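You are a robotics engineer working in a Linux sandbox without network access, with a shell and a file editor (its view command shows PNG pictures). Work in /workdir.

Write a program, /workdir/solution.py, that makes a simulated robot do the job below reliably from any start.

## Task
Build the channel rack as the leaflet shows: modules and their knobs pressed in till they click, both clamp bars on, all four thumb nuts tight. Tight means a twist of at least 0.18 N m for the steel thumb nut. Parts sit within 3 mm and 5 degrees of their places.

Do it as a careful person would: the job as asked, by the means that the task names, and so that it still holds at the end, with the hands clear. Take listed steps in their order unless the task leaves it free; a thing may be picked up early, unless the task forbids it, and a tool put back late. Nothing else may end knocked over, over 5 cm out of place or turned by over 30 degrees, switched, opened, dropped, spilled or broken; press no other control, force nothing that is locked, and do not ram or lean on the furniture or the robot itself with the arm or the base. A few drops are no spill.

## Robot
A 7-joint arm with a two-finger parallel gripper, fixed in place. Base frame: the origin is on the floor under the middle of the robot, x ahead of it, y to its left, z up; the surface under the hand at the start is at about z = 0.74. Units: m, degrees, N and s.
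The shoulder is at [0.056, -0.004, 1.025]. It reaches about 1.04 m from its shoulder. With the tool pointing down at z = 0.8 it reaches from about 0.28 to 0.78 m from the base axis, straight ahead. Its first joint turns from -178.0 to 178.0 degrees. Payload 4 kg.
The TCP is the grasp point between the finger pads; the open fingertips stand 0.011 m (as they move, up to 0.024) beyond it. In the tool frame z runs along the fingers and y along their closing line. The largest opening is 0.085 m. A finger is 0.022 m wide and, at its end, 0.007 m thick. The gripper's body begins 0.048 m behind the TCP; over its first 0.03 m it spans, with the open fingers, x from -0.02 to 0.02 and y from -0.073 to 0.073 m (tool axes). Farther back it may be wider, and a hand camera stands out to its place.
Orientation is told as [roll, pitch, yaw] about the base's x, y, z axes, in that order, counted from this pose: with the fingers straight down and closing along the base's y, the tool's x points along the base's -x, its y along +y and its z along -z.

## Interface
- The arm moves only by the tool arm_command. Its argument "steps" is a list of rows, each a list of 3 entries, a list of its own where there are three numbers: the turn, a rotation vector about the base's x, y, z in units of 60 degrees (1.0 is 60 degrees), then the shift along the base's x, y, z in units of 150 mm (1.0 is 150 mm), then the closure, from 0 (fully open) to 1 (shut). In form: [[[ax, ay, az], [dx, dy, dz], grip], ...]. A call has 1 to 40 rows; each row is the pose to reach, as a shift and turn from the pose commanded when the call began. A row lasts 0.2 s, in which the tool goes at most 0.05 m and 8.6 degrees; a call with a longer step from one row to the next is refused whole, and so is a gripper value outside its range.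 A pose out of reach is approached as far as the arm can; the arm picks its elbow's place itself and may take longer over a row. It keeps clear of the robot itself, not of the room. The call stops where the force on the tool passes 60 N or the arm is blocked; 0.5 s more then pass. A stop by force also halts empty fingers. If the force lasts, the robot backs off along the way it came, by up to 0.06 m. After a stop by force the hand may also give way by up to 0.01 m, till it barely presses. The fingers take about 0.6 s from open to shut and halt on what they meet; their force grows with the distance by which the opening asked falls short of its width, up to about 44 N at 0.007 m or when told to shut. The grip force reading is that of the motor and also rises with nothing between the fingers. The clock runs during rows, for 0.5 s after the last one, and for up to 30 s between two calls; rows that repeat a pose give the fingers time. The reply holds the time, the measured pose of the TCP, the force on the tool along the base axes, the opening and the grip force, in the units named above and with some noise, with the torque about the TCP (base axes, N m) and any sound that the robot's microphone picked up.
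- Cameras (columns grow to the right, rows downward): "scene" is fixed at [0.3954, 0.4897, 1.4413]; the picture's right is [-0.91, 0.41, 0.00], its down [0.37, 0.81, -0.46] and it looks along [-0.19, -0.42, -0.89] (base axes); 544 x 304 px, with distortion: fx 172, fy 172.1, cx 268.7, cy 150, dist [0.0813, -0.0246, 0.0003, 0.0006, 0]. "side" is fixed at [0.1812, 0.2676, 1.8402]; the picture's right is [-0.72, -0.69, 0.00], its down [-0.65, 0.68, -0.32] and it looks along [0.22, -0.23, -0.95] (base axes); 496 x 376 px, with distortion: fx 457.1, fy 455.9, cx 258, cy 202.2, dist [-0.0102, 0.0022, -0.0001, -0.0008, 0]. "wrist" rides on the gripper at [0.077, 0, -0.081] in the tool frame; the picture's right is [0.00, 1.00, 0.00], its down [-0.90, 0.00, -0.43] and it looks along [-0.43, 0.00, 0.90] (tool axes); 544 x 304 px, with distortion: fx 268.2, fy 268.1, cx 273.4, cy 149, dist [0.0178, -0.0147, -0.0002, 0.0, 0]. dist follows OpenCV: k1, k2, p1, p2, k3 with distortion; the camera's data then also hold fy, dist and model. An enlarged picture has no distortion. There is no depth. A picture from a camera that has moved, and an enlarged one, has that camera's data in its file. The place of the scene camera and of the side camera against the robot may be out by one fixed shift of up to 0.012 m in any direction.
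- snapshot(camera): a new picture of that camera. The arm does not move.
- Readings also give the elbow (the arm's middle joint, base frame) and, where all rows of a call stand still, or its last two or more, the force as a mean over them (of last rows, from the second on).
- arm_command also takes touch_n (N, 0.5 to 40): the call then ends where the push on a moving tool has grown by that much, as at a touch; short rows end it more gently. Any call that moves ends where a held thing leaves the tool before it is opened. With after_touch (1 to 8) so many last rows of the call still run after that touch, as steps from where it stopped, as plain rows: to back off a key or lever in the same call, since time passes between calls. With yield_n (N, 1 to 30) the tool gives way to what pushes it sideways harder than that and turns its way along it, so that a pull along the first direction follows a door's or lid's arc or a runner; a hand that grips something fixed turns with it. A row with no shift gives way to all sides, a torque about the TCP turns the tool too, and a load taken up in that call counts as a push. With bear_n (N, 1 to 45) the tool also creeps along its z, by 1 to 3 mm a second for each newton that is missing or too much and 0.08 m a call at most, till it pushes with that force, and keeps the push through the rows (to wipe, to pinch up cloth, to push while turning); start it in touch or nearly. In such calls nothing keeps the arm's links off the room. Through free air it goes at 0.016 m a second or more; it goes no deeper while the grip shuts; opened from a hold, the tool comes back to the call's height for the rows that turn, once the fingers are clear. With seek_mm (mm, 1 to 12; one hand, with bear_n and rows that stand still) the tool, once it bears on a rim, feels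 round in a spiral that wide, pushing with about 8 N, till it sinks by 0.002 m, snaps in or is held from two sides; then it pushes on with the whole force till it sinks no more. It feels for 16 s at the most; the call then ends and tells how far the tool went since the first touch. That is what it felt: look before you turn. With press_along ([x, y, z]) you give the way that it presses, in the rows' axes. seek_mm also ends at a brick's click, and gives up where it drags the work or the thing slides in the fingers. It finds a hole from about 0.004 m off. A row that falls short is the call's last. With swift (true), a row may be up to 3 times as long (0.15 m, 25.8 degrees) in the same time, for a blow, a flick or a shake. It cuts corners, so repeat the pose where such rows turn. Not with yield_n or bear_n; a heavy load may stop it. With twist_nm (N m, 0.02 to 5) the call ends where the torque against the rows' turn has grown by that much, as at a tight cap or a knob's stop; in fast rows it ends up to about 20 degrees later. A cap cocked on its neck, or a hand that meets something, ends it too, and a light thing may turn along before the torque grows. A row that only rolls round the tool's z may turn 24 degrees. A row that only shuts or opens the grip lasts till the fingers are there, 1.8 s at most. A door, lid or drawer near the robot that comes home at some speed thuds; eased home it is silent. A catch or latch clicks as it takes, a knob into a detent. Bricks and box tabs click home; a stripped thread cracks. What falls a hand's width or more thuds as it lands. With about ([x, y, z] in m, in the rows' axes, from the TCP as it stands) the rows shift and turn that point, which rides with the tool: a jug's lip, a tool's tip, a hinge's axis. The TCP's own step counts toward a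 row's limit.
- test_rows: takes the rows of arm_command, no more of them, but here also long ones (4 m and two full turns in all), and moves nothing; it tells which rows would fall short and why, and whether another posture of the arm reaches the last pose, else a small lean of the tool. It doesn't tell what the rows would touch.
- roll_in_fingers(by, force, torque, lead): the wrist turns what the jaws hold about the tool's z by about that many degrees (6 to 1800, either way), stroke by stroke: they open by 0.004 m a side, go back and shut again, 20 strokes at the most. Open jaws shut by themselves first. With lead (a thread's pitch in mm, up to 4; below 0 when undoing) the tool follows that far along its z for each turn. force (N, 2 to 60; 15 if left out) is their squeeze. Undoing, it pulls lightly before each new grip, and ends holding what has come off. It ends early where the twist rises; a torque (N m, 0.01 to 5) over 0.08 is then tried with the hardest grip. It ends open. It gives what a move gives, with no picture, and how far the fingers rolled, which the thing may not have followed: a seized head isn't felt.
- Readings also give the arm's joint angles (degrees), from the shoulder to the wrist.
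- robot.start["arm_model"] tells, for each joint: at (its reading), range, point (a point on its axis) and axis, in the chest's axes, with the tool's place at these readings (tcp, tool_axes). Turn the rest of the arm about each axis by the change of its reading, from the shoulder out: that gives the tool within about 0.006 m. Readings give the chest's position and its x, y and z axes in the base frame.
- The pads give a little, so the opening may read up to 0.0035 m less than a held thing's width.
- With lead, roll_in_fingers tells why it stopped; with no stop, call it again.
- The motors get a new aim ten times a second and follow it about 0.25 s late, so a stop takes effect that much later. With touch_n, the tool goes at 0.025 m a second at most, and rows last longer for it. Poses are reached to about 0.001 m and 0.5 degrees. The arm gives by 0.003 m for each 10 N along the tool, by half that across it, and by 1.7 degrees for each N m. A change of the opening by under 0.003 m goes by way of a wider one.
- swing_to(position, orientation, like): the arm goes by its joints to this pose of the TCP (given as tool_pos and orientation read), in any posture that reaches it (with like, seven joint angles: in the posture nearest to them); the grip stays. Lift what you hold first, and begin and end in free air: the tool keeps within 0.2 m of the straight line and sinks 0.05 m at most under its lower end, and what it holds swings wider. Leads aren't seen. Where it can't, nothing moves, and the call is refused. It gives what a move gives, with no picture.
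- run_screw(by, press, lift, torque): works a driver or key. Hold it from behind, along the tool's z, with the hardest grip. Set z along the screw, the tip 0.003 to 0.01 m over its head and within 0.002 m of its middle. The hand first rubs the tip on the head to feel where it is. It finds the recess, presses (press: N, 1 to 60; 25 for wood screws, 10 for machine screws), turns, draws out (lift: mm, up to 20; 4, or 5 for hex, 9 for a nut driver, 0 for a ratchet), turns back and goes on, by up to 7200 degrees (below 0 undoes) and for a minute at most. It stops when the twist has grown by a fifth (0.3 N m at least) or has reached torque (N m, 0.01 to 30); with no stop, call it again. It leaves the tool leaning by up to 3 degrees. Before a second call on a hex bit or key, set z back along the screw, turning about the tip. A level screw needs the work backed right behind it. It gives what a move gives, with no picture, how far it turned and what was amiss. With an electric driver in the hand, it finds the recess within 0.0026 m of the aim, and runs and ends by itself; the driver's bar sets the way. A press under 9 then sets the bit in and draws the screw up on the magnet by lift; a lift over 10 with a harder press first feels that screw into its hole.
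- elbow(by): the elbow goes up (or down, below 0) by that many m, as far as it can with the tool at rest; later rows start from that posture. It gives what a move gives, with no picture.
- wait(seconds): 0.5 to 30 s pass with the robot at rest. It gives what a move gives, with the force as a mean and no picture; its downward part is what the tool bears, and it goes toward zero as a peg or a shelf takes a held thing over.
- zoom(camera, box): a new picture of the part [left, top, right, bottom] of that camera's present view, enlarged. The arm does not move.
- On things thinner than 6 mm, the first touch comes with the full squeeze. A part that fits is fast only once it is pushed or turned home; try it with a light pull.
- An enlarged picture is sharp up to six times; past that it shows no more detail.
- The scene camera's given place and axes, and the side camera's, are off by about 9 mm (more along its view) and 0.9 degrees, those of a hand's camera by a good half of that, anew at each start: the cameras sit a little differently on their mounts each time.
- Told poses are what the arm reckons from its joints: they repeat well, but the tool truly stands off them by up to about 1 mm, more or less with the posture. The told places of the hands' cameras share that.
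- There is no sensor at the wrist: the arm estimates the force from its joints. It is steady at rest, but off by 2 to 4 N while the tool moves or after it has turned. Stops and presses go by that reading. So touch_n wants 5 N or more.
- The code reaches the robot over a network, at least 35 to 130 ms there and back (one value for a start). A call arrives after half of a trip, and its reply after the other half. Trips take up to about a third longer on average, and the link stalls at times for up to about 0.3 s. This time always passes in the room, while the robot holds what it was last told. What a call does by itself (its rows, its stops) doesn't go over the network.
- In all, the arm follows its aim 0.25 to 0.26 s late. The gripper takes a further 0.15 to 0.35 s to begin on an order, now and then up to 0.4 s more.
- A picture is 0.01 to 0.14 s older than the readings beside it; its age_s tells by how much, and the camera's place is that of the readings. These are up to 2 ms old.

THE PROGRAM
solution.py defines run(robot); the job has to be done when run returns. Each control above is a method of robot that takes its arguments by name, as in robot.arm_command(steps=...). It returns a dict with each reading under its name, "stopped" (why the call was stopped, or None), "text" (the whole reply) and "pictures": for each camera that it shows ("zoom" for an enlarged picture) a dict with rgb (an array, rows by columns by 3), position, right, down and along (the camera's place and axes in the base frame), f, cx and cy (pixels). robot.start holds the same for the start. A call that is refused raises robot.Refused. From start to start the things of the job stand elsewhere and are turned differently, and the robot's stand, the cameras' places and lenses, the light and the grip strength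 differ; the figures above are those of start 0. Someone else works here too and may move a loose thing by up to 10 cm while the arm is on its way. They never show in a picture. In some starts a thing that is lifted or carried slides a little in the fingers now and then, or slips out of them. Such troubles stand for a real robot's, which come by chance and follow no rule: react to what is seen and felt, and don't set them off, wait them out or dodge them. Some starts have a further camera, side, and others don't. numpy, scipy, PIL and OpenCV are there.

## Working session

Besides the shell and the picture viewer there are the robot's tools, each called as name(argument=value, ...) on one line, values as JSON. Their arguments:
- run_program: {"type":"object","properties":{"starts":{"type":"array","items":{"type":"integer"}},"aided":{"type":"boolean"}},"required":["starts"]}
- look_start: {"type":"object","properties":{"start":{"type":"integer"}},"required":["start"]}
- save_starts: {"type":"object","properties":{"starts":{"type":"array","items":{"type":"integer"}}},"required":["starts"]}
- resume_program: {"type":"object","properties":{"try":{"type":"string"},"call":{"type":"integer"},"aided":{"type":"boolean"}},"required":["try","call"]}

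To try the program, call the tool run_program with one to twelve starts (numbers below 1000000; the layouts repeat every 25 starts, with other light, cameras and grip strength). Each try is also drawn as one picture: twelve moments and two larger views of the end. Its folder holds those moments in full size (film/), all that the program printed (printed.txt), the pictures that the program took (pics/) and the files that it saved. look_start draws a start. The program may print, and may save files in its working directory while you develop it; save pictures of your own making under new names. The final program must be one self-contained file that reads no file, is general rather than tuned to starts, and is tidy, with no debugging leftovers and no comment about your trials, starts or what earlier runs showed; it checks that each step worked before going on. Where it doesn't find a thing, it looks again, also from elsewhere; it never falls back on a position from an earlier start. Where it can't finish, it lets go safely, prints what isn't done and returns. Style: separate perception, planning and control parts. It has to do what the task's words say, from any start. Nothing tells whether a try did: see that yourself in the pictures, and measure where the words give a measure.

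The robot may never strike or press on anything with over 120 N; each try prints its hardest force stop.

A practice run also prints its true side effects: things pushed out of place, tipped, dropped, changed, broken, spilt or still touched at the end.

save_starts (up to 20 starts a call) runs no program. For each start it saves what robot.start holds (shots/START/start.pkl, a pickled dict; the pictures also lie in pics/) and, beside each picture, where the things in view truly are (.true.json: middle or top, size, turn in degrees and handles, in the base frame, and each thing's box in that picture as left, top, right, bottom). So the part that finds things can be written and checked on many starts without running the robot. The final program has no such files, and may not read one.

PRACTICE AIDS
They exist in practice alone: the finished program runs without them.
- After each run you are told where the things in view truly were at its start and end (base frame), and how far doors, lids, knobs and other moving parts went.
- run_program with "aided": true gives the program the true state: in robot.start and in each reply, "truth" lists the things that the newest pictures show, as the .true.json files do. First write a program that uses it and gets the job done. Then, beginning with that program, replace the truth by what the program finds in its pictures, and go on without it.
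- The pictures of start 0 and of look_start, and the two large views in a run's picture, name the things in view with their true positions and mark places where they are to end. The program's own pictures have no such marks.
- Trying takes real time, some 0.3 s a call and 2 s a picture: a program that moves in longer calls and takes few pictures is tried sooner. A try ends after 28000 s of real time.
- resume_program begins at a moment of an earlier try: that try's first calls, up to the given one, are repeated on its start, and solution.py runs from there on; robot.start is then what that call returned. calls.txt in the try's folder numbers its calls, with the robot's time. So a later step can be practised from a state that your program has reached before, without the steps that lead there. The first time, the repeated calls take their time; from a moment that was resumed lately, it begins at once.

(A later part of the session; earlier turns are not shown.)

```bash
cd /workdir && cat src/25_fallen.py src/30_kin.py src/50_arm.py
```

```text
# ---- Finding a part that lies any way up ---------------------------------------------


def contrasted(rgb):
    """A picture in which dark edges and changes of tint count as much as bright edges."""
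    light = np.log(np.maximum(rgb, 0.0) + 20.0)
    grey = light.mean(axis=2, keepdims=True)
    return GAIN * (grey + TINT * cv2.GaussianBlur(light - grey, (0, 0), 0.8))


def foreground(rgb, window):
    """How much each pixel stands out from the surfaces round it, other than by a shadow (0 to 1)."""
    shrink = min(1.0, 15.0 / window)
    small = cv2.resize(rgb, None, fx=shrink, fy=shrink, interpolation=cv2.INTER_AREA).astype(np.uint8)
    grounds, light = np.pad(cv2.medianBlur(small, 15), ((6, 6), (6, 6), (0, 0)), mode="edge"), cv2.GaussianBlur(rgb, (0, 0), 1.0)
    least = np.ones(rgb.shape[:2], np.float32)
    for row, column in itertools.product((0, 6, 12), repeat=2):
        ground = grounds[row:row + small.shape[0], column:column + small.shape[1]]
        change = np.log((light + 12.0) / (cv2.resize(ground, rgb.shape[1::-1], interpolation=cv2.INTER_NEAREST) + 12.0))
        grey = change.mean(axis=2)
        tint = np.linalg.norm(change - grey[..., None], axis=2)
        least = np.minimum(least, np.max([tint / 0.1 - 0.4, grey / 0.25 - 0.4, -grey / 0.3 - 1.0], axis=0))
    return np.maximum(least, 0.0)

TINT=2.5; INNER=0.7; GAIN=50
class EdgeMap:
    """A view's edges and foreground, blurred, for scoring many poses of a solid at once."""

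    def __init__(self, view, solid, near, blur):
        self.view, self.solid = view, solid
        scale = min(1.0, view.pixel_size(near) / max(blur / 3, 0.4 * MM))
        self.f, self.centre = np.float32(view.f * scale), ((view.centre + 0.5) * scale - 0.5).astype(np.float32)
        cell = view.pixel_size(near) / scale
        rgb = cv2.resize(view.rgb, None, fx=scale, fy=scale, interpolation=cv2.INTER_AREA)
        clear = cv2.resize(view.clear, None, fx=scale, fy=scale, interpolation=cv2.INTER_NEAREST)
        edges = cv2.GaussianBlur(edge_field(contrasted(rgb), clear), (0, 0), blur / cell) * np.hypot(1.0, 0.9 * blur / cell)
        edges /= np.maximum(np.linalg.norm(edges, axis=2, keepdims=True), 1.0)
        self.edges = np.dstack([edges, clear]).astype(np.float32)
        body = foreground(rgb, 3.5 * np.median(solid.size) / cell) * clear
        self.body = cv2.GaussianBlur(body.astype(np.float32), (0, 0), 0.6 * blur / cell)

    def tally(self, rotations, middles):
        """For each pose: how well the picture bears it out, and how much of the outline is in view."""
        eye, camera = self.view.eye, self.view.camera[:3, :3]
        sketches = self.solid.sketched(np.einsum("nji,nj->ni", rotations, eye - middles))
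        to_camera = (rotations.transpose(0, 2, 1) @ camera).astype(np.float32)
        points, along, inside, outside = np.moveaxis(sketches @ to_camera[:, None], 1, 0)
        centres = ((middles - eye) @ camera).astype(np.float32)[:, None]

        def rays(spokes):
            spots = centres + spokes
            return spots[..., :2] / np.maximum(spots[..., 2:], 0.02)

        def sample(image, where):
            return cv2.remap(image, where * self.f + self.centre, None, cv2.INTER_LINEAR)

        outline = rays(points)
        dx, dy = np.moveaxis(along[..., :2] - outline * along[..., 2:], 2, 0)
        met = sample(self.edges, outline)
        edges = (met[..., 0] * (dy * dy - dx * dx) - 2 * met[..., 1] * dx * dy) / (dx * dx + dy * dy + 1e-9)
        body = sample(self.body, rays(inside)) - sample(self.body, rays(outside))
        return np.stack([(edges + INNER * body) / (1 + INNER), met[..., 2]]).mean(axis=2)


def score_poses(maps, rotations, middles):
    parts = [slice(first, first + 4000) for first in range(0, len(middles), 4000)]
    agreement, seen = sum(np.hstack([edges.tally(rotations[part], middles[part]) for part in parts]) for edges in maps)
    return agreement / np.maximum(seen, 0.62 * len(maps))


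def tumble(solid, spots, chance):
    """Random poses, as rotations and middles, in which the solid lies on or a little over the given spots."""
    count, hull = len(spots), ConvexHull(solid.vertices)
    a, b, c = np.moveaxis(solid.vertices[hull.simplices], 1, 0)
    areas = np.linalg.norm(np.cross(b - a, c - a), axis=1)
    wobble = chance.choice([0.03, 0.12, 1.0], (count, 1), p=[0.45, 0.4, 0.15]) * chance.normal(size=(count, 3))
    down = unit(hull.equations[chance.choice(len(areas), count, p=areas / areas.sum()), :3] + wobble)
    ahead = unit(np.cross(down, chance.normal(size=(count, 3))))
    lift = chance.exponential(chance.choice([2 * MM, 6 * MM, 25 * MM], count, p=[0.5, 0.35, 0.15]))
    height = (down @ (solid.vertices - solid.middle).T).max(axis=1) + lift
    return np.stack([ahead, np.cross(ahead, down), -down], axis=1), spots + height[:, None] * UP


def fittest(scores, rotations, middles, count, spacing):
    """The best poses, with no more than one for each cell of places and attitudes."""
    order = np.argsort(-scores)[:40 * count]
    cells = np.round(np.c_[middles[order] / spacing, rotations[order, :, 2] * 1.5]).astype(int)
    order = order[np.sort(np.unique(cells, axis=0, return_index=True)[1])[:count]]
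    return scores[order], rotations[order], middles[order]


def find_tumbled(views, solid, spots, chance):
    """Poses that explain the views best, bred from random ones at the spots, as (score, pose), best first."""
    near, blur = spots.mean(axis=0), np.clip(np.median(solid.size) / 14, 2 * MM, 5 * MM)
    levers = np.sqrt(np.sum(solid.size ** 2) - solid.size ** 2) / 2.5
    rotations, middles = tumble(solid, spots, chance)
    for share, count in ((1.0, 600), (0.6, 150), (0.35, 50), (0.2, 20)):
        maps = [EdgeMap(view, solid, near, share * blur) for view in views]
        scores, rotations, middles = fittest(score_poses(maps, rotations, middles), rotations, middles, count, 3 * blur)
        for stride in share * blur * np.array([2.0, 1.5, 1.0, 1.0, 0.7, 0.5]):
            steps = stride * chance.normal(size=(len(scores), 12, 6)) * (chance.random((len(scores), 12, 6)) < 0.5)
            turns = Rotation.from_rotvec((steps[..., 3:] / levers).reshape(-1, 3)).as_matrix()
            tried = (np.repeat(rotations, 12, axis=0) @ turns, (middles[:, None] + steps[..., :3] @ rotations.transpose(0, 2, 1)).reshape(-1, 3))
            gains = score_poses(maps, *tried).reshape(-1, 12)
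            better = gains.max(axis=1) > scores
            chosen = (12 * np.arange(len(scores)) + gains.argmax(axis=1))[better]
            scores[better], rotations[better], middles[better] = gains.ravel()[chosen], tried[0][chosen], tried[1][chosen]
    return sorted(((float(score), pose(rotation, middle - rotation @ solid.middle))
                   for score, rotation, middle in zip(scores, rotations, middles)), key=lambda found: -found[0])
# ======================================================================================
# Planning
# ======================================================================================

ROW_SECONDS = 0.2


class Kinematics:
    """The arm's joint model, used to choose postures and to test reach."""

    LIMIT_MARGIN = np.array([8.0, 6.0, 8.0, 1.0, 8.0, 4.0, 8.0])

    def __init__(self, start):
        model = start["arm_model"]
        chest = pose(np.array(start["chest axes"]).T, start["chest position"])
        self.rest = np.array(model["at"], float)
        self.range = np.array(model["range"], float)
        self.points = apply(chest, model["point"])
        self.axes = unit(np.array(model["axis"]) @ chest[:3, :3].T)
        self.tool = chest @ pose(np.array(model["tool_axes"]).T, model["tcp"])
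        self.column = self.points[0, :2]
        self.shoulder = np.r_[self.column, self.points[1, 2]]
        self.upper = np.linalg.norm(self.points[3] - self.points[1])
        self.fore = np.linalg.norm(self.points[5] - self.points[3])
        self.hand = np.linalg.norm(self.tool[:3, 3] - self.points[5])
        self.nearest, self.farthest = 0.25, self.upper + self.fore - 0.012

    def forward(self, joints):
        """Tool pose and Jacobian at the given joint angles."""
        frame, points, axes = np.eye(4), [], []
        for point, axis, angle in zip(self.points, self.axes, np.radians(joints - self.rest)):
            points.append(frame[:3, :3] @ point + frame[:3, 3])
            axes.append(frame[:3, :3] @ axis)
            rotation = cv2.Rodrigues(axis * angle)[0]
            frame = frame @ pose(rotation, point - rotation @ point)
        tool = frame @ self.tool
        return tool, np.c_[np.cross(axes, tool[:3, 3] - np.array(points)), axes].T

    def azimuth(self, position):
        return bearing(np.asarray(position)[:2] - self.column)

    @staticmethod
    def plain(joints):
        """Whether neither the shoulder nor the wrist has turned over."""
        return joints[1] > 0.0 and joints[5] > 0.0 and abs(joints[2]) < 70.0 and abs(joints[4]) < 140.0

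    def at_ease(self, tool):
        """Whether the arm takes the pose with its elbow up and its wrist well bent."""
        joints = self.posture(tool)
        return joints is not None and joints[2] == 0.0 and joints[1] > 6.0 and joints[5] > 25.0

    def spans(self, tool):
        wrist = tool[:3, 3] - self.hand * tool[:3, 2] - self.shoulder
        outward = tool[:2, 3] - self.column
        return (wrist[:2] @ unit(outward) > 0.18 and np.linalg.norm(outward) > 0.17
                and self.nearest < np.linalg.norm(wrist) < self.farthest)

    def drawn_in(self, tool):
        """The pose, shifted level so that the arm is neither stretched out nor has its upper arm upright."""
        wrist = tool[:3, 3] - self.hand * tool[:3, 2] - self.shoulder
        forward, up = self.upper * np.sin(np.radians(14.0)), self.upper * np.cos(np.radians(14.0))
        low = max(forward + np.sqrt(max(self.fore ** 2 - min(wrist[2] - up, 0.0) ** 2, 0.0)), self.nearest)
        high = np.sqrt(max(self.farthest ** 2 - wrist[2] ** 2, low ** 2))
        radius = np.linalg.norm(wrist[:2])
        return shift(*wrist[:2] * (np.clip(radius, low, high) / radius - 1.0)) @ tool

    def posture(self, tool):
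        """Joint angles for a tool pose with the elbow as high as it can be, or None."""
        if not self.spans(tool):
            return None
        wrist = tool[:3, 3] - self.hand * tool[:3, 2] - self.shoulder
        span, base = np.linalg.norm(wrist), bearing(wrist)
        bend = np.arccos((span ** 2 - self.upper ** 2 - self.fore ** 2) / (2 * self.upper * self.fore))
        lift = np.arccos(wrist[2] / span) - np.arctan2(self.fore * np.sin(bend), self.upper + self.fore * np.cos(bend))
        local = (turn("y", -np.degrees(lift + bend)) @ turn("z", -base) @ tool)[:3, :3]
        spin = np.degrees(np.arctan2(local[2, 1], -local[2, 0]))
        seed = np.array([base, np.degrees(lift), 0.0, np.degrees(bend), -bearing(local[:, 2]),
                         np.degrees(np.arccos(np.clip(local[2, 2], -1, 1))), wrap(180.0 - spin)])
        for swivel in (0.0, 20.0, -20.0, 40.0, -40.0):
            joints = self._solve(tool, seed, swivel)
            if joints is None:
                return None
            inside = np.minimum(joints - self.range[:, 0], self.range[:, 1] - joints) >= self.LIMIT_MARGIN
            if not inside[:6].all() or joints[5] < 10.0:
                if swivel == 0.0:
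                    return None
            elif inside[6]:
                return joints
        return None

    def _solve(self, tool, seed, swivel):
        joints, free = seed.copy(), [0, 1, 3, 4, 5, 6]
        joints[2] = swivel
        for _ in range(30):
            now, jacobian = self.forward(joints)
            error = np.r_[tool[:3, 3] - now[:3, 3], cv2.Rodrigues(tool[:3, :3] @ now[:3, :3].T)[0].ravel()]
            if np.linalg.norm(error) < 3e-4:
                return wrap(joints)
            jacobian = jacobian[:, free]
            step = np.degrees(np.linalg.solve(jacobian.T @ jacobian + 1e-6 * np.eye(6), jacobian.T @ error))
            joints[free] += step * min(1.0, 20.0 / np.abs(step).max())
        return None


def viewing_pose(target, distance, heading, slant):
    """Tool pose from which the camera sees the target above the fingers, looking outward by `slant`."""
    tool = hand_pose((0.0, 0.0, 0.0), heading, slant + 15.0)
    ray = np.array([-np.sin(np.radians(15.0)), 0.0, np.cos(np.radians(15.0))])
    return shift(*(np.asarray(target) - apply(tool, CAMERA_MOUNT[:3, 3] + distance * ray))) @ tool


# ======================================================================================
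# Control
# ======================================================================================


class Trouble(Exception):
    """A step did not come out as planned; the caller looks again and retries."""


class Mislaid(Trouble):
    """A part does not lie as it was thought to."""

    def __init__(self, message, thing):
        super().__init__(message)
        self.thing = thing


class Impasse(Exception):
    """The job can't be taken any further."""


class Arm:
    """Moves the tool to poses in the frame that the hand camera measures in."""

    STRAIGHT_DOWN = np.diag([-1.0, 1.0, -1.0])
    MOST_ROWS, ROLL_STEP = 40, 22.0
    GIVE = 0.42 * MM  # how far the commanded pose runs ahead for each newton of push

    def __init__(self, robot):
        self.robot = robot
        self.kinematics = Kinematics(robot.start)
        self.closure = 0.0
        self.bias = np.zeros(3)
        self.sounds = ""
        self.read(robot.start)
        self.commanded = self.told.copy()

    def read(self, reply):
        rotation = Rotation.from_euler("xyz", reply["orientation"], degrees=True).as_matrix()
        self.told = pose(rotation @ self.STRAIGHT_DOWN, reply["tool_pos"])
        self.force = np.array(reply.get("mean force", reply["wrist_force"]), float)
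        self.opening = float(reply["gripper_width"])
        self.joints = np.array(reply["joint angles"], float)
        self.stopped = reply["stopped"]
        self.text = reply["text"]
        self.sounds += " " + str(reply.get("heard", ""))

    @property
    def pose(self):
        return shift(*-self.bias) @ self.told

    @property
    def aim(self):
        return shift(*-self.bias) @ self.commanded

    def follow(self, poses, **options):
        """Runs one row for each pose. Returns whether all of them ran."""
        while poses:
            told = [shift(*self.bias) @ tool for tool in poses[:self.MOST_ROWS]]
            told = told[:1] + list(itertools.takewhile(lambda tool: angle_between(self.commanded, tool) < 172.0, told[1:]))
            poses = poses[len(told):]
            turns = Rotation.from_matrix([tool[:3, :3] @ self.commanded[:3, :3].T for tool in told])
            rows = [[(rotation / 60).tolist(), ((tool[:3, 3] - self.commanded[:3, 3]) / 0.15).tolist(), self.closure]
                    for tool, rotation in zip(told, turns.as_rotvec(degrees=True))]
            try:
                self.read(self.robot.arm_command(steps=rows, **options))
            except self.robot.Refused as refusal:
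                raise Trouble(f"the move was refused ({refusal})") from refusal
            if self.stopped or "out of reach" in self.text:
                self.commanded = self.nearest_on(self.commanded, told[-1])
                return False
            self.commanded = told[-1]
            if "bear_n" in options:
                self.commanded = raised(self.told, -self.GIVE * options["bear_n"])
        return True

    def settle(self):
        """In free air: takes the measured pose for the commanded one if the two have come apart."""
        self.commanded = self.nearest_on(self.commanded, self.commanded)

    def nearest_on(self, start, end):
        """Where the commanded pose is left when the tool halts on its way along a line."""
        way = unit(end[:3, 3] - start[:3, 3])
        spot = pose(end[:3, :3], end[:3, 3] + way * ((self.told[:3, 3] - end[:3, 3]) @ way))
        close = np.linalg.norm(spot[:3, 3] - self.told[:3, 3]) < 1.5 * MM and angle_between(spot, self.told) < 1.0
        return spot if close else self.told.copy()

    def move(self, goal, speed=0.12, spin=25.0, **options):
        return self.follow(straight(self.aim, goal, speed, spin), **options)

    def feel(self, goal, force, speed=0.025):
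        """Goes toward the goal till the tool meets that force. Returns how far above the goal it ended."""
        count = max(1, int(np.ceil(np.linalg.norm(goal[:3, 3] - self.aim[:3, 3]) / (speed * ROW_SECONDS))))
        self.follow(between(self.aim, goal, np.arange(1, count + 1) / count) + [goal], touch_n=force)
        return self.pose[2, 3] - goal[2, 3]

    def hold(self, rows, **options):
        return self.follow([self.aim] * rows, **options)

    def seek(self, radius, force):
        """Bears down and feels round for a hole, then lets the push go."""
        self.hold(2, bear_n=force, seek_mm=radius / MM, press_along=[0.0, 0.0, -1.0])
        self.move(self.pose)

    def roll(self, goal, **options):
        """Sets the tool on the goal's axis, then rolls it round that axis to the goal."""
        angle = wrap(yaw_of(goal) - yaw_of(self.aim))
        count = int(np.ceil(abs(angle) / self.ROLL_STEP))
        return self.follow([goal @ turn("z", rest) for rest in np.linspace(angle, 0.0, count + 1)], **options)

    def prepare_opening(self, width):
        """Sets the opening that the fingers take during the next move."""
        self.closure = float(np.clip(1.0 - width / FULL_OPENING, 0.0, 1.0))

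    def set_opening(self, width):
        self.prepare_opening(width)
        self.hold(2)

    def swing(self, target, joints):
        """Goes by the joints to the target, in the given posture."""
        goal = shift(*self.bias) @ target
        angles = Rotation.from_matrix(goal[:3, :3] @ self.STRAIGHT_DOWN).as_euler("xyz", degrees=True)
        try:
            self.read(self.robot.swing_to(position=goal[:3, 3].tolist(), orientation=angles.tolist(),
                                          like=joints.tolist()))
        except self.robot.Refused:
            return False
        arrived = not self.stopped and np.linalg.norm(self.told[:3, 3] - goal[:3, 3]) < 3 * MM
        self.commanded = goal if arrived else self.told.copy()
        return arrived

    def lift_elbow(self):
        """Undoes the sideways drift of the elbow that turning moves bring about."""
        self.read(self.robot.elbow(by=0.3))

    def rest(self, seconds=0.5):
        self.read(self.robot.wait(seconds=seconds))


class HandCamera:
    """Takes enlarged, undistorted pictures with the camera on the hand."""

    WHOLE, MIDDLE, HALVES = (0, 0, 544, 304), (107, 0, 437, 186), ((0, 0, 330, 186), (214, 0, 544, 186))

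    def __init__(self, arm):
        self.arm = arm
        self.correction = None
        lens = arm.robot.start["pictures"]["wrist"]
        self.f, self.centre = lens["f"], np.array([lens["cx"], lens["cy"]])
        self.size = np.array(lens["rgb"].shape[1::-1])

    def take(self, box):
        picture = self.arm.robot.zoom(camera="wrist", box=[int(round(edge)) for edge in box])["pictures"]["zoom"]
        view = View(picture, self.arm.opening, self.correction)
        self.arm.bias = self.arm.told[:3, 3] - view.tool[:3, 3]
        return view

    def frame(self, points):
        """The closest picture that holds the given points."""
        camera = self.arm.pose @ CAMERA_MOUNT @ (np.eye(4) if self.correction is None else self.correction)
        local = apply(inverse(camera), points)
        pixels = np.clip(self.centre + self.f * local[:, :2] / np.maximum(local[:, 2:], 0.02), 0, self.size)
        half = self.size / 2 * np.clip((np.ptp(pixels, axis=0) / self.size).max(), 1 / 6, 1.0)
        middle = np.clip((pixels.min(axis=0) + pixels.max(axis=0)) / 2, half, self.size - half)
        return self.take(np.r_[middle - half, middle + half])
```

```bash
cd /workdir && cat src/40_plan.py
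```

```text
@dataclass(frozen=True)
class Step:
    """One part that the leaflet names, and its spot on the rack."""
    kind: str
    x: float
    y: float
    colour: str = ""
    where: str = ""

    def __str__(self):
        return f"{self.colour or self.where} {self.kind}"


SIDES = {"back": 1, "front": -1, "left": -1, "right": 1}
STEPS = ([Step("module", slot_x(i), 0.0, colour) for i, colour in enumerate(LEAFLET_ORDER)]
         + [Step("knob", slot_x(LEAFLET_ORDER.index(colour)), SHAFT_Y, colour) for colour in KNOB_COLOURS]
         + [Step("bar", 0.0, SIDES[side] * STUD_AT[1], where=side) for side in ("back", "front")]
         + [Step("nut", SIDES[end] * STUD_AT[0], SIDES[side] * STUD_AT[1], where=f"{side} {end}")
            for side, end in (("back", "left"), ("front", "right"), ("back", "right"), ("front", "left"))])


def top_points(blocks, step=5 * MM):
    """Points that cover the top faces of the boxes."""
    faces = []
    for low, high in blocks:
        xs, ys = (np.linspace(low[k], high[k], int(np.ceil((high[k] - low[k]) / step)) + 1) for k in (0, 1))
        faces.append(np.stack(np.meshgrid(xs, ys, [high[2]]), axis=-1).reshape(-1, 3))
    return np.vstack(faces)


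class Scene:
    """What is known of the table: the rack, the furniture round it, and the loose and the fitted parts."""

    SHAPES = {"module": top_points(BLOCKS["module"][[0, 2, 3]]), "bar": top_points(BLOCKS["bar"]),
              "knob": np.vstack([ring(KNOB_RADIUS), ring(5 * MM, 6)]),
              "nut": np.vstack([ring(NUT_RADIUS, 24), ring(7 * MM, 8)])}
    CASE = top_points([centred(RACK)] + [centred((6 * MM, 6 * MM, 0), x, y, STUD_HEIGHT)
                                         for x, y in corners(-STUD_AT, STUD_AT)], 7 * MM)
    BOARD = top_points([centred((*LEAFLET, 0), y=LEAFLET[1] / 2)], 12 * MM)
    RIM = np.vstack([rectangle(*(TRAY[:2] - inset), step=3 * MM, trim=0.0)[:, :3] for inset in (0.0, 2 * TRAY_WALL)])
    WOOD = top_points([centred(REST, top=REST[2])]
                      + [centred(BATTEN, x, top=REST[2] + BATTEN[2]) for x in (-BATTEN_X, BATTEN_X)])

    def __init__(self, rack):
        self.rack = rack
        self.leaflet = self.rest = self.room = None
        self.trays, self.loose, self.fitted = [], [], {}

    @property
    def table(self):
        return self.rack[2, 3] - RACK[2]

    @property
    def back(self):
        """The bearing from the rack's front to its back."""
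        return yaw_of(self.rack) + 90.0

    def surface(self, frame):
        """The height of the table, or of a tray's floor, under a pose."""
        on_tray = any((np.abs(apply(inverse(tray), frame[:3, 3])[:2]) < TRAY[:2] / 2).all() for tray in self.trays)
        return self.table + TRAY_FLOOR * on_tray

    def standing(self, kind, frame):
        """The pose of a part that stands upright at the given spot."""
        return upright((*frame[:2, 3], self.surface(frame) + HEIGHT[kind]), yaw_of(frame))

    def place(self, step):
        """Where a step's part belongs."""
        return self.rack @ shift(step.x, step.y, FITTED_HEIGHT[step.kind])

    def outline(self):
        """The rack's outline with what is fitted so far."""
        modules, knobs = ([LEAFLET_ORDER.index(step.colour) for step in self.fitted if step.kind == kind]
                          for kind in ("module", "knob"))
        return rack_outline(modules, knobs, [SIDES[step.where] for step in self.fitted if step.kind == "bar"])

    def parts(self):
        return self.loose + list(self.fitted.values())

    def unaccounted(self, kind):
        """The colours of the parts of a kind that are neither fitted nor known to lie somewhere."""
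        colours = [step.colour for step in STEPS if step.kind == kind]
        for thing in self.parts():
            if thing.kind == kind:
                colours.remove(thing.colour)
        return colours

    def move_rack(self, rack):
        self.rack = rack
        for step, thing in self.fitted.items():
            thing.pose = self.place(step)

    def obstacles(self, without=None):
        foot = self.leaflet
        if foot is None:
            foot = self.rack @ shift(0.0, 0.11, -RACK[2]) @ turn("x", LEAFLET_SLOPE)
        prop = foot @ shift(y=LEAFLET[1]) @ turn("x", -2 * LEAFLET_SLOPE)
        clouds = [apply(self.rack, self.CASE), apply(foot, self.BOARD), apply(prop, self.BOARD)]
        clouds += [apply(tray, self.RIM) for tray in self.trays]
        clouds += [] if self.rest is None else [apply(self.rest, self.WOOD)]
        clouds += [apply(thing.pose, self.SHAPES[thing.kind]) for thing in self.parts() if thing is not without]
        return np.vstack(clouds)


def clearance(frame, blocks, points, enough=0.05):
    """The least distance from the boxes, held at `frame`, to the points; below 0 where they overlap."""
    local = apply(inverse(frame), points)
    least = enough
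    for low, high in blocks:
        gaps = np.maximum(low - local, local - high)
        gaps = gaps[gaps.max(axis=1) < least]
        if len(gaps):
            least = min(least, (np.linalg.norm(np.maximum(gaps, 0), axis=1) + np.minimum(gaps.max(axis=1), 0)).min())
    return float(least)


def bottom(frame, blocks):
    """The height of the lowest corner of the boxes, held at `frame`."""
    return float(frame[2, 3] + (blocks * frame[2, :3]).min(axis=1).sum(axis=1).min())


def nearby(points, position, radius):
    return points[np.abs(points[:, :2] - position[:2]).max(axis=1) < radius]


def eased(seconds):
    """Shares of the way, one for each row, that start and end gently."""
    count = max(1, int(np.ceil(seconds * np.pi / 2 / ROW_SECONDS)))
    return (1 - np.cos(np.pi * np.arange(1, count + 1) / count)) / 2


def between(start, goal, shares):
    way = goal[:3, 3] - start[:3, 3]
    rotation = Rotation.from_matrix(goal[:3, :3] @ start[:3, :3].T).as_rotvec()
    return [pose(Rotation.from_rotvec(rotation * share).as_matrix() @ start[:3, :3], start[:3, 3] + way * share)
            for share in shares]


def spaced(start, rows):
    """The rows, with more put in wherever a step is longer than a row may be."""
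    out = []
    for last, row in zip([start] + rows, rows):
        count = 1 + int(max(np.linalg.norm(row[:3, 3] - last[:3, 3]) / 0.048, angle_between(last, row) / 8.3))
        out += between(last, row, np.arange(1, count + 1) / count)
    return out


def straight(start, goal, speed, spin):
    """Rows along the straight line between two poses."""
    seconds = max(np.linalg.norm(goal[:3, 3] - start[:3, 3]) / speed, angle_between(start, goal) / spin)
    return between(start, goal, eased(seconds))


@dataclass
class Load:
    """A part in the fingers, its pose in the tool frame and its width between the pads.

    The part's own pose stays that of the spot it was taken from.
    """
    thing: Thing
    seat: np.ndarray
    width: float


def squared(seat, width):
    """How a part sits once the shutting pads have turned it square to themselves."""
    pads = shift(z=fingertip(width) - 5 * MM)
    return pads @ turn("x", -np.degrees(np.arcsin(seat[1, 2]))) @ inverse(pads) @ seat


@dataclass
class Grip:
    """A planned grasp: tool pose, width of the part there, and whether it can be fitted without a new grasp."""
    tool: np.ndarray
    width: float
    direct: bool


class Planner:
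    """Chooses views, grasps and routes that the arm can reach and that clear the scene."""

    SPEED, SPIN = 0.22, 40.0
    HOVER, GAP = 80 * MM, 14 * MM
    SIDESTEPS = np.vstack([np.zeros(3), ring(35 * MM, 8)])

    def __init__(self, kinematics, scene):
        self.kinematics, self.scene = kinematics, scene
        self.cruise = 92 * MM
        self.failed_grips = []

    def arc(self, start, goal, wrist_angle, pace):
        """Rows that swing the tool round the arm's column without winding the last joint past its stop."""
        def polar(tool):
            azimuth = self.kinematics.azimuth(tool[:3, 3])
            radius = np.linalg.norm(tool[:2, 3] - self.kinematics.column)
            return np.array([azimuth, radius, tool[2, 3], wrap(yaw_of(tool) - azimuth)])

        first, last = polar(start), polar(goal)
        first[3] = wrist_angle + wrap(first[3] - wrist_angle)
        leans = [(turn("z", -yaw_of(tool)) @ tool)[:3, :3] for tool in (start, goal)]
        lean = Rotation.from_matrix(leans[1] @ leans[0].T).as_rotvec()
        way = last - first
        length = np.linalg.norm([np.radians(way[0]) * max(first[1], last[1]), way[1], way[2]])
        angle = np.hypot(way[0] + way[3], np.degrees(np.linalg.norm(lean)))
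        rows = []
        for share in eased(max(length / self.SPEED, angle / self.SPIN) / pace):
            azimuth, radius, height, twist = first + share * way
            rows.append(upright((*self.kinematics.column, height), azimuth) @ upright((radius, 0.0, 0.0), twist)
                        @ pose(Rotation.from_rotvec(lean * share).as_matrix() @ leans[0]))
        return rows

    def gauge(self, opening, load):
        """Two functions of the tool's pose: the room round the hand and its load, and the height of their lowest point."""
        points = self.scene.obstacles(load and load.thing)
        bodies = [(np.eye(4), hand_blocks(opening))] + ([(load.seat, BLOCKS[load.thing.kind])] if load else [])

        def room(tool):
            near = nearby(points, tool[:3, 3], 0.4)
            return min(clearance(tool @ seat, blocks, near) for seat, blocks in bodies)

        return room, lambda tool: min(bottom(tool @ seat, blocks) for seat, blocks in bodies)

    def route(self, start, wrist_angle, goal, opening, load=None):
        """The lowest rows that go up, across and down to the goal clear of everything, or None.

        The way across lies higher than a module stands, since loose parts may have been moved.
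        """
        room, lowest = self.gauge(opening, load)
        pace = 0.7 if load else 1.0
        cruise = self.scene.table + self.cruise if apart(start, goal) > 0.03 else 0.0

        def gate(tool, height, sidesteps):
            least = min(room(tool), 10 * MM) - 2 * MM
            for sidestep in sidesteps:
                end = self.kinematics.drawn_in(shift(*sidestep) @ raised(tool, max(height - tool[2, 3], 0.0)))
                if room(end) > 20 * MM and all(room(way) > least for way in between(tool, end, np.linspace(0.1, 0.9, 9))):
                    return end
            return None

        low, high = sorted((start[2, 3], goal[2, 3]))
        heights = [low] + list(high + np.array([0.0, 0.02, 0.04, 0.07, 0.1, 0.14, 0.2, 0.28]))
        for sidesteps, height in itertools.product((self.SIDESTEPS[:1], self.SIDESTEPS), heights):
            ends = [gate(tool, height, sidesteps) for tool in (start, goal)]
            if any(end is None for end in ends):
                continue
            across = [self.kinematics.drawn_in(tool) for tool in self.arc(*ends, wrist_angle, pace)]
            if all(lowest(tool) > cruise and room(tool) > 19 * MM for tool in ends + across[::2]):
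                up, down = (straight(a, b, self.SPEED * pace, self.SPIN) for a, b in ((start, ends[0]), (ends[1], goal)))
                return spaced(start, up + across + down)
        return None

    def stages(self, start, goal, opening, load):
        """Postures, near each other, that lead from one posture to another clear of everything."""
        room, lowest = self.gauge(opening, load)
        tool, _ = self.kinematics.forward(start)
        least, height = min(room(tool), 0.04) - 5 * MM, min(lowest(tool), self.scene.table + 0.12) - 5 * MM
        for first in ((1, 1, 1, 1, 1, 1, 1), (0, 1, 0, 1, 0, 0, 0), (1, 1, 1, 1, 0, 0, 0), (0, 0, 0, 0, 1, 1, 1)):
            via = np.where(first, goal, start)
            legs = ((start, via), (via, goal))
            tools = [self.kinematics.forward(joints)[0] for a, b in legs for joints in np.linspace(a, b, 30)]
            if all(room(tool) > least and lowest(tool) > height for tool in tools):
                return [joints for a, b in legs for joints in np.linspace(a, b, 1 + int(np.ceil(np.abs(b - a).max() / 45)))[1:]]
        return []

    def recess(self, tool):
        """A high pose over the same side of the table, at which the arm is at ease."""
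        azimuth = np.clip(self.kinematics.azimuth(tool[:3, 3]), -120.0, 120.0)
        return upright((*self.kinematics.column, 0.0), azimuth) @ hand_pose((0.42, 0.0, self.scene.table + 0.36), 0.0)

    def usable(self, tool, opening, margin=20 * MM, without=None):
        return (self.kinematics.spans(tool) and self.kinematics.posture(tool) is not None
                and clearance(tool, hand_blocks(opening), self.scene.obstacles(without)) > margin)

    def view(self, target, distance, headings, slants, opening):
        """The first of the given viewing poses that the arm can take, or None."""
        poses = [viewing_pose(target, distance, heading, slant) for slant in slants for heading in headings]
        poses.sort(key=lambda tool: apart(tool, self.kinematics.drawn_in(tool)) > 0.02)
        return next((tool for tool in poses if self.kinematics.at_ease(tool) and self.usable(tool, opening)), None)

    def grasps(self, thing):
        """Every way to take the part, as (cost, tool pose, width of the part there)."""
        if thing.kind == "module":
            frame = thing.pose @ shift(0.0, HANDLE_Y, 3 * MM)
            ways = [(cost, frame @ turn("z", heading), HANDLE[0] if heading % 180 else HANDLE[1])
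                    for cost, heading in ((0.0, 90), (8.0, -90), (6.0, 0), (6.0, 180))]
        elif thing.kind == "bar":
            ways = [(abs(x) / (4 * MM) + abs(roll) / 2, thing.pose @ shift(x, 0.0, 1.5 * MM - BAR[2]) @ turn("x", roll)
                     @ shift(z=abs(roll) * 0.15 * MM) @ turn("z", heading), BAR[1])
                    for x in (0.0, -SLOT_PITCH / 2, SLOT_PITCH / 2) for heading in (0, 180) for roll in range(-12, 13, 6)]
        else:
            depths, width = ((13.0, 8.0), 2 * KNOB_RADIUS) if thing.kind == "knob" else ((11.0, 5.0), 2 * NUT_RADIUS)
            frame = upright(thing.pose[:3, 3], self.kinematics.azimuth(thing.pose[:3, 3]))
            ways = [(abs(heading) / 60 + abs(x) + 1.5 * (depths[0] - depth),
                     frame @ turn("z", heading) @ shift(x * MM, 0.0, -depth * MM), width)
                    for heading in range(-150, 151, 10) for x in (0.0, -3.0, 3.0, -5.0, 5.0) for depth in depths]
        for (cost, frame, width), lean in itertools.product(ways, range(-45, 46, 5)):
            corner = np.clip(lean / 20, -1, 1) * 6 * MM
            lift = (FINGER_HALF_WIDTH - abs(corner)) * abs(np.sin(np.radians(lean)))
            tool = frame @ hand_pose((0.0, 0.0, lift), 0.0, lean) @ shift(corner, 0.0, -fingertip(width))
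            yield cost + abs(lean) / (3 if lean > 0 else 2), tool, width

    def room_for_hand(self, tool, opening, points):
        """The room round the fingers, up to 6 mm, on the way down to a pose; the body needs 4 mm more."""
        stops = [raised(tool, height) for height in (0.0, self.HOVER / 2, self.HOVER)]
        if not all(self.kinematics.spans(stop) for stop in stops):
            return -1.0
        fingers, body = finger_blocks(opening), body_blocks(opening)
        if bottom(tool, body) < self.scene.table + TRAY_FLOOR + 8 * MM:
            return -1.0
        return min(min(clearance(stop, fingers, points, 6 * MM), clearance(stop, body, points, 10 * MM) - 4 * MM)
                   for stop in stops)

    def delivery(self, kind, seat, width, place, points):
        """The part's pose at its place, turned as its symmetry allows so that the hand fits there, or None."""
        if kind in ("knob", "nut"):
            natural = self.scene.back - yaw_of(place @ inverse(seat))
            turns = natural + np.array([0.0, 20.0, -20.0, 45.0, -45.0, 90.0, -90.0])
        else:
            turns = (0.0, 180.0) if kind == "bar" else (0.0,)
        for angle in turns:
            tool = place @ turn("z", angle) @ inverse(seat)
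            if self.room_for_hand(tool, width + 8 * MM, points) > 1.0 * MM and self.kinematics.posture(tool) is not None:
                return place @ turn("z", angle)
        return None

    def grasp(self, thing, place):
        """The best reachable grip that leaves room round the hand, or None."""
        obstacles = self.scene.obstacles(thing)
        points, points_there = (nearby(obstacles, frame[:3, 3], 0.35) for frame in (thing.pose, place))
        close, best, least = nearby(points, thing.pose[:3, 3], 0.12), None, np.inf
        for cost, tool, width in sorted(self.grasps(thing), key=lambda option: option[0]):
            if cost >= least:
                break
            room = clearance(tool, finger_blocks(width), close, 6 * MM)
            if room >= 1.0 * MM and cost + 2.0 * (6.0 - room / MM) < least:
                room = min(room, self.room_for_hand(tool, width + self.GAP, points))
            cost += 2.0 * (6.0 - room / MM)
            cost += 12.0 * sum(apart(tool, failed) < 12 * MM and angle_between(tool, failed) < 25.0
                               for failed in self.failed_grips)
            posture = self.kinematics.posture(tool) if room >= 1.0 * MM and cost < least else None
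            if posture is None:
                continue
            seat = squared(inverse(tool) @ thing.pose, width)
            direct = self.delivery(thing.kind, seat, width, place, points_there) is not None
            cost += 0.8 * max(30.0 - posture[5], 0.0) + (0.0 if direct else 15.0)
            if cost < least:
                best, least = Grip(tool, width, direct), cost
        return best

    @contextlib.contextmanager
    def trying(self, tool):
        """Counts a grasp as failed unless the block runs to its end, so that the next choice differs."""
        self.failed_grips.append(tool)
        yield
        self.failed_grips.pop()

    def nut_grip(self, nut, heading):
        """Tool pose that stands squarely on the axis of a nut, with the pads round its knurl."""
        return hand_pose(nut[:3, 3] + (fingertip(2 * NUT_RADIUS) - KNURL_HEIGHT + MM) * UP, heading)

    def sweep(self, nut, opening, without):
        """The first heading and the angle of the longest clockwise stroke that clears the scene, or None."""
        points = nearby(self.scene.obstacles(without), nut[:3, 3], 0.35)
        headings = self.kinematics.azimuth(nut[:3, 3]) + np.arange(147.0, -148.0, -21.0)
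        tools = [self.nut_grip(nut, heading) for heading in headings]
        rooms = [-1.0 if self.kinematics.posture(tool) is None else self.room_for_hand(tool, opening, points)
                 for tool in tools]
        for count in (9, 7, 5, 4):
            firsts = sorted(range(len(headings) - count + 1), key=lambda i: abs(2 * i + count - len(headings)))
            for first in firsts:
                if min(rooms[first:first + count]) > 1.0 * MM:
                    return headings[first], 21.0 * (count - 1)
        return None

    def resting_place(self, load, home):
        """A clear spot within easy reach to set the load down on, as the part's pose there, or None."""
        thing, scene = load.thing, self.scene
        points = scene.obstacles(thing)
        spine, radius = ([(0, y, 0) for y in (-0.04, 0, 0.04)], 0.03) if thing.kind == "module" else ([(0, 0, 0)], 0.022)
        places = []
        for x, y in itertools.product(np.arange(-0.48, 0.481, 0.015), np.arange(-0.2, 0.121, 0.015)):
            spot = apply(scene.rack, (x, y, HEIGHT[thing.kind] + TRAY_FLOOR - RACK[2]))
            reach = np.linalg.norm(spot[:2] - self.kinematics.column)
            for twist in (0.0, 45.0, -45.0, 90.0, -90.0) if thing.kind == "module" else (0.0,):
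                place = upright(spot, self.kinematics.azimuth(spot) + twist - yaw_of(inverse(load.seat)))
                if 0.38 < reach < 0.66 and scene.room.at(apply(place, spine)).min() > radius:
                    places.append((apart(place, thing.pose) + abs(twist) / 900 + max(reach - 0.58, 0.0) * 3, place))
        for _, place in sorted(places, key=lambda option: option[0]):
            tool = place @ inverse(load.seat)
            if clearance(place, BLOCKS[thing.kind] + [[0, 0, -1], [0, 0, 1]], points) < 18 * MM:
                continue
            if self.usable(tool, 0.04, 12 * MM, thing) and self.kinematics.at_ease(raised(tool, self.HOVER / 2)):
                grip = self.grasp(replace(thing, pose=place), home)
                if grip is not None and grip.direct:
                    return place
        return None
```

```bash
cd /workdir && cat src/60_job.py
```

```text
class Surveyor:
    """Gets about the table, looks at things and keeps the scene up to date."""

    # Place along the rack, distance, heading and slant of the views that calibrate the hand camera.
    CALIBRATION_VIEWS = ((0.0, 0.42, 0, 0), (-0.11, 0.22, 0, -5), (0.11, 0.22, 0, -5), (0.03, 0.27, 90, -20),
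                         (0.0, 0.30, 150, 10), (0.0, 0.26, -40, 20), (0.0, 0.28, -90, -15), (0.0, 0.30, -140, -25))
    # Rounds of spots in the rack's frame to look at; each later round sees the table from elsewhere.
    ROUNDS = (((0.0, 0.15), (-0.38, 0.15), (-0.38, -0.02), (-0.38, -0.19), (0.0, -0.17), (0.38, -0.19), (0.38, -0.02),
               (0.38, 0.17)),
              ((0.5, 0.25), (0.55, 0.06), (0.5, -0.12), (0.22, -0.24), (0.25, -0.08), (0.25, 0.1), (0.0, 0.08),
               (-0.25, 0.1), (-0.25, -0.08), (-0.22, -0.24), (-0.5, -0.12), (-0.55, 0.06), (-0.5, 0.25)))

    def __init__(self, robot):
        self.arm = Arm(robot)
        self.camera = HandCamera(self.arm)
        self.kinematics = self.arm.kinematics
        self.scene = self.planner = self.load = None

    def travel(self, goal):
        """Goes to the goal clear of everything. If the arm winds itself up on the way, it unwinds and goes on."""
        arm = self.arm
        for last in (False, True):
            rows = self.planner.route(arm.aim, arm.joints[6], goal, arm.opening, self.load)
            if rows is not None and arm.follow(rows):
                arm.settle()
                posture = self.kinematics.posture(goal)
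                if posture is not None and posture[2] == 0.0 and abs(arm.joints[2]) > 20.0:
                    arm.lift_elbow()
                if last or self.kinematics.plain(arm.joints):
                    return
            elif rows is not None and arm.stopped:
                if self.load is None or self.holding():
                    self.planner.cruise = min(self.planner.cruise + 0.04, 0.2)
                raise Trouble("the arm stopped on its way")
            if not last:
                self.unwind(goal)
        raise Trouble("the arm can't get there")

    def unwind(self, goal):
        """Rises clear of the table and takes the arm's plainest posture on the goal's side."""
        note("UNWIND", self.arm.joints)
        arm, recess = self.arm, self.planner.recess(goal)
        posture = self.kinematics.posture(recess)
        arm.move(self.kinematics.drawn_in(raised(arm.aim, max(self.scene.table + 0.24 - arm.aim[2, 3], 0.0))))
        if not arm.swing(recess, posture):
            for joints in self.planner.stages(arm.joints, posture, arm.opening, self.load):
                if not arm.swing(self.kinematics.forward(joints)[0], joints):
                    break
                note("stage", joints, arm.joints)

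    def holding(self):
        return self.load is not None and abs(self.arm.opening - self.load.width) < 5 * MM

    def look_from(self, target, distance, headings, slants):
        """Brings the camera to bear on the target. Returns whether it got there."""
        tool = self.planner.view(target, distance, headings, slants, self.arm.opening)
        if tool is not None:
            with contextlib.suppress(Trouble):
                self.travel(tool)
                return True
        return False

    def look_for_rack(self, near):
        """Looks down on a pose from high above anything on the table and fits the rack to the picture."""
        arm, free = self.arm, Planner(self.kinematics, None)
        tool = self.kinematics.drawn_in(viewing_pose(near[:3, 3], 0.5, yaw_of(near) + 90.0, 0.0))
        above = raised(arm.aim, tool[2, 3] - arm.aim[2, 3])
        rows = straight(arm.aim, above, free.SPEED, free.SPIN) + free.arc(above, tool, arm.joints[6], 1.0)
        arm.follow(spaced(arm.aim, [self.kinematics.drawn_in(row) for row in rows]))
        return find_rack(self.camera.take(HandCamera.WHOLE), rack_outline(), near)

    def find_rack(self):
        """Sweeps the table in front of the robot; what looks like the rack is looked at once more, squarely."""
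        for azimuth in (-20.0, 10.0, -50.0, 40.0, -80.0):
            column = upright((*self.kinematics.column, TABLE_HEIGHT + RACK[2]), azimuth)
            fit = self.look_for_rack(column @ upright((0.52, 0.0, 0.0), -90.0))
            if fit.support > 0.5:
                fit = self.look_for_rack(upright((*fit.pose[:2, 3], column[2, 3]), yaw_of(fit.pose)))
            note("rack?", fit.support, fit.seen, pv(fit.pose))
            if fit.support > 0.68 and fit.seen > 0.7:
                self.scene = Scene(upright((*fit.pose[:2, 3], column[2, 3]), yaw_of(fit.pose)))
                self.planner = Planner(self.kinematics, self.scene)
                return
        raise Trouble("the rack is not in sight")

    def calibrate(self):
        """Measures the rack from all round, which also shows how the camera sits on the hand."""
        views, fits = [], []
        for x, distance, heading, slant in self.CALIBRATION_VIEWS:
            rack, back = self.scene.rack, self.scene.back
            if not self.look_from(apply(rack, (x, 0, 0)), distance, (back + heading, back + 0.8 * heading),
                                  (slant, slant / 2, 0, 10, -10, -20, 20)):
                continue
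            view = self.camera.frame(apply(rack, corners((-0.2, -0.1, 0), (0.2, 0.1, 0))))
            _, start = search([view], rack_outline(), rack, 25 * MM, np.arange(-3.0, 3.1))[0]
            fit = fit_pose([view], rack_outline(), start, (20, 20, 10, 1.5, 1.5, 3),
                           reaches=np.array([3, 2, 1.5, 0.8, 0.5, 0.35]) * MM)
            if fit.support > 0.7:
                views.append(view)
                fits.append(fit)
                if len(fits) == 1:
                    self.scene.rack = upright(fit.pose[:3, 3], yaw_of(fit.pose))
        if len(fits) < 4:
            raise Trouble("too few good views of the rack")
        self.camera.correction, self.scene.rack, misfit = calibrate_hand_camera(views, fits)
        note("calibrated", len(fits), misfit * 100)

    def look_round(self, spots):
        """Pictures of the given spots, with the rack masked."""
        scene, views = self.scene, []
        for x, y in spots:
            target = apply(scene.rack, (x, y, -0.05))
            azimuth = self.kinematics.azimuth(target)
            headings = (scene.back, scene.back + wrap(azimuth - scene.back) / 2, azimuth)
            if self.look_from(target, 0.45, headings, (0, 10, -10, 20, -20, 30, -30, 40)):
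                views += [self.without_rack(self.camera.take(box)) for box in HandCamera.HALVES]
        return views

    def without_rack(self, view):
        view.cover(self.scene.rack, *centred(RACK))
        for thing in self.scene.fitted.values():
            for low, high in BLOCKS[thing.kind]:
                view.cover(thing.pose, low - MM, high + MM)
        return view

    def mask(self, view):
        """Masks the load, and those fitted parts that are not in the rack's outline."""
        if self.load:
            for low, high in BLOCKS[self.load.thing.kind]:
                view.cover(view.tool @ self.load.seat, low - 1.5 * MM, high + 1.5 * MM)
        for thing in self.scene.fitted.values():
            for low, high in {"module": BLOCKS["module"][2:3], "knob": ()}.get(thing.kind, BLOCKS[thing.kind]):
                view.cover(thing.pose, low - MM, high + MM)
        return view

    def fit_rack(self, view):
        return fit_pose([self.mask(view)], self.scene.outline(), self.scene.rack, (2, 2, 0.5, 0.2, 0.2, 0.5))

    def check_colour(self, thing):
        """Looks aslant at a part whose colour glare has washed out."""
        azimuth = self.kinematics.azimuth(thing.pose[:3, 3])
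        for heading, slant in ((0, 45), (70, 45), (-70, 45), (0, -40)):
            if not washed_out(thing.rgb):
                return
            if self.look_from(thing.pose[:3, 3], 0.32, azimuth + heading + np.array([0, 25, -25]), (slant, 0.75 * slant)):
                rgb, _ = paint([self.camera.frame(extent(thing.kind, thing.pose))], thing.pose, PAINT_SPOTS[thing.kind])
                note("colour", thing.kind, thing.rgb, rgb)
                thing.rgb = max(thing.rgb, rgb, key=chroma)

    def take_in(self, kind, views):
        """Adds those parts of a kind to the scene that the views show and that were not accounted for."""
        scene = self.scene
        wanted = scene.unaccounted(kind)
        if not wanted:
            return
        if kind == "bar":
            found = find_bars(views, scene.rack @ shift(0.0, -0.16, BAR_REST_HEIGHT - RACK[2]), 0.12,
                              np.arange(-14.0, 14.1, 0.5))
        else:
            found = [replace(thing, pose=scene.standing(kind, thing.pose)) for thing in find_things(kind, views, scene.table)]
        found = [thing for thing in found
                 if all(apart(thing.pose, known.pose) > 15 * MM for known in scene.loose if known.kind == kind)]
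        if any(wanted):
            if "orange" in wanted and all(colour_cost(thing.rgb, "orange") > 8.0 for thing in found):
                for thing in found:
                    self.check_colour(thing)
            found = name_colours(found, wanted)
        scene.loose += found[:len(wanted)]
        note("found", kind, len(found), "of", len(wanted))

    def explore(self):
        """Finds the rack, the furniture round it and all parts."""
        self.find_rack()
        self.calibrate()
        scene, views = self.scene, []
        for distance in (0.5, 0.43, 0.37):
            if scene.leaflet is None and self.look_from(apply(scene.rack, (0.0, 0.25, 0.05)), distance, [scene.back],
                                                        (30, 40, 20, 10)):
                scene.leaflet = find_leaflet(self.camera.take(HandCamera.WHOLE), scene.rack)
        for spots in self.ROUNDS:
            views += self.look_round(spots)
            scene.trays, scene.room, scene.loose = find_trays(views, scene.rack), Room(views, scene.rack), []
            for kind in BLOCKS:
                self.take_in(kind, views)
            bars = [thing.pose for thing in scene.loose if thing.kind == "bar"]
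            if len(bars) == 2:
                scene.rest = upright((*(bars[0] + bars[1])[:2, 3] / 2, scene.table), yaw_of(bars[0]))
            note("survey", len(scene.trays), len(scene.loose), scene.leaflet is not None)
            if len(scene.trays) == 2 and len(scene.loose) == len(STEPS):
                return

    def search_near(self, kind, spot):
        """Looks for a missing part round a spot."""
        target = np.r_[spot[:2], self.scene.table + HEIGHT[kind]]
        azimuth, views = self.kinematics.azimuth(target), []
        for distance, turns in ((0.33, (0, 30, -30)), (0.36, (70, 45, 20)), (0.36, (-70, -45, -20))):
            if self.scene.unaccounted(kind) and self.look_from(target, distance, azimuth + np.array(turns),
                                                               (0, 10, -10, 20, 30, 40)):
                views += [self.without_rack(self.camera.take(box)) for box in (HandCamera.WHOLE, HandCamera.MIDDLE)]
                self.take_in(kind, views)

    def locate(self, step):
        """The loose part for a step. If none is known, it looks over the whole table again."""
        scene, views = self.scene, []
        for spots in self.ROUNDS + (None,):
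            things = [thing for thing in scene.loose if (thing.kind, thing.colour) == (step.kind, step.colour)]
            if things:
                return min(things, key=lambda thing: apart(thing.pose, scene.place(step)))
            if spots:
                views += self.look_round(spots)
                self.take_in(step.kind, views)
        raise Impasse("it is nowhere to be seen")


class Handler(Surveyor):
    """Picks parts up, carries them and sets them down."""

    # How far a standing part may differ from what is expected (mm and degrees), and the turns to search.
    LEEWAY = {"module": ((5, 5, 0.5, 0.7, 0.7, 4), np.arange(-6.0, 6.1, 2.0)),
              "knob": ((5, 5, 0.3, 0.01, 0.01, 0.01), (0.0,)),
              "nut": ((5, 5, 0.3, 0.01, 0.01, 0.01), (0.0,)),
              "bar": ((0.01, 5, 0.3, 0.01, 0.01, 1), (-1.0, 0.0, 1.0))}

    def look_closely(self, thing):
        """Measures a part from above it."""
        view = self.camera.frame(extent(thing.kind, thing.pose, 20 * MM))
        radius = (0.0, 3 * MM) if thing.kind == "bar" else 12 * MM
        fit = measure(outline_of(thing), view, thing.pose, radius, *self.LEEWAY[thing.kind])
        note("close look", thing, fit, thing.pose)
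        if fit.support < 0.6:
            raise Mislaid("it is not where it was seen", thing)
        thing.pose = upright(fit.pose[:3, 3], yaw_of(fit.pose)) if tilt_of(fit.pose) < 3.0 else fit.pose

    def measure_bar(self, thing):
        """Measures a bar against the rack, in one picture that shows both its holes and the studs."""
        scene = self.scene
        middle = (thing.pose[:3, 3] + scene.rack[:3, 3]) / 2
        if not self.look_from(middle, 0.27, [scene.back], (0, 10, -10, -20, 20, -30)):
            raise Trouble("there is no view of it")
        view = self.camera.frame(np.vstack([extent("bar", thing.pose, 25 * MM), apply(scene.rack, corners(*centred(RACK)))]))
        bar = measure(bar_outline, view, thing.pose, 10 * MM, (5, 5, 1, 0.01, 0.2, 2), np.arange(-2.0, 2.1, 0.5))
        rack = self.fit_rack(view)
        note("bar look", thing, bar, thing.pose)
        note("bar rack", None, rack, scene.rack)
        if bar.support < 0.7:
            raise Mislaid("it is not where it was seen", thing)
        seen = scene.rack @ inverse(rack.pose) @ bar.pose
        thing.pose = upright((*seen[:2, 3], thing.pose[2, 3]), yaw_of(seen))

    def pick(self, thing, place):
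        """Takes the part between the fingers and lifts it. Returns the grip."""
        arm = self.arm
        if thing.kind == "bar":
            self.measure_bar(thing)
        for _ in range(3):
            grip, before = self.planner.grasp(thing, place), thing.pose
            if grip is None:
                raise Mislaid("there is no way to grasp it", thing)
            arm.prepare_opening(grip.width + Planner.GAP)
            with self.planner.trying(grip.tool):
                self.travel(raised(grip.tool, Planner.HOVER))
            self.look_closely(thing)
            if apart(before, thing.pose) < 5 * MM:
                break
        tool = thing.pose @ inverse(before) @ grip.tool
        arm.move(raised(tool, 26 * MM))
        with self.planner.trying(tool):
            if arm.feel(tool, 7.0) > 3 * MM:
                raise Mislaid("the fingers met something", thing)
            arm.set_opening(0.0)
            if arm.opening < grip.width - 3 * MM:
                raise Mislaid("the fingers missed it", thing)
            if arm.opening > grip.width + 1.2 * MM:
                raise Mislaid("the fingers caught something else", thing)
        self.load = Load(thing, squared(inverse(arm.pose) @ thing.pose, grip.width), grip.width)
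        note("gripped", thing, pv(self.load.seat), arm.opening, tilt_of(tool @ turn("x", 180)))
        if not arm.move(raised(arm.aim, 25 * MM), speed=0.06):
            raise Trouble("it did not come along")
        return grip

    def check_load(self):
        """Measures how the part sits in the fingers. Returns how far any corner of it has shifted."""
        load = self.load
        if not self.holding():
            raise Trouble("it has left the fingers")
        view = self.camera.frame(extent(load.thing.kind, self.arm.pose @ load.seat, 14 * MM))
        fit = measure_in_fingers(view, load.thing, load.seat)
        note("in hand", load.thing, fit, view.tool @ load.seat)
        if fit.support < 0.6:
            raise Trouble("it is not seen in the fingers")
        before, load.seat = load.seat, inverse(view.tool) @ fit.pose
        return np.linalg.norm(extent(load.thing.kind, before) - extent(load.thing.kind, load.seat), axis=1).max()

    def lower(self, goal, force, speed=0.025):
        """Brings the load toward the goal till it meets that force. Returns how far above the goal it ended."""
        left = self.arm.feel(goal @ inverse(self.load.seat), force, speed)
        if not self.holding():
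            raise Trouble("it has left the fingers")
        return left

    def let_go(self):
        """Opens the fingers a little and draws them straight up."""
        load, self.load = self.load, None
        load.thing.pose = self.arm.pose @ load.seat
        self.arm.set_opening(load.width + 9 * MM)
        self.arm.move(raised(self.arm.aim, Planner.HOVER))

    def set_down(self, home):
        """Stands the load on a free spot where it can be taken with a better grip, or else where it came from."""
        thing = self.load.thing
        place = None if thing.kind == "bar" else self.planner.resting_place(self.load, home)
        place = thing.pose if place is None else place
        self.travel(raised(place, 25 * MM) @ inverse(self.load.seat))
        with contextlib.suppress(Trouble):
            self.check_load()
        self.arm.move(raised(place, 8 * MM) @ inverse(self.load.seat), speed=0.05)
        self.lower(raised(place, -12 * MM), 6.0, speed=0.012)
        self.let_go()
        thing.pose = upright((*thing.pose[:2, 3], place[2, 3]), yaw_of(thing.pose))
        if thing.kind != "bar":
            thing.pose = self.scene.standing(thing.kind, thing.pose)
        note("set down", thing, pv(thing.pose))

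    def back_off(self):
        """Draws the hand straight up from whatever it was doing; empty fingers open first."""
        arm = self.arm
        if not self.holding():
            arm.set_opening(min(arm.opening + 9 * MM, FULL_OPENING))
        height = self.scene.table + 0.19 - arm.aim[2, 3]
        if height > 0.0:
            arm.move(raised(arm.aim, min(height, Planner.HOVER)), speed=0.06)
```

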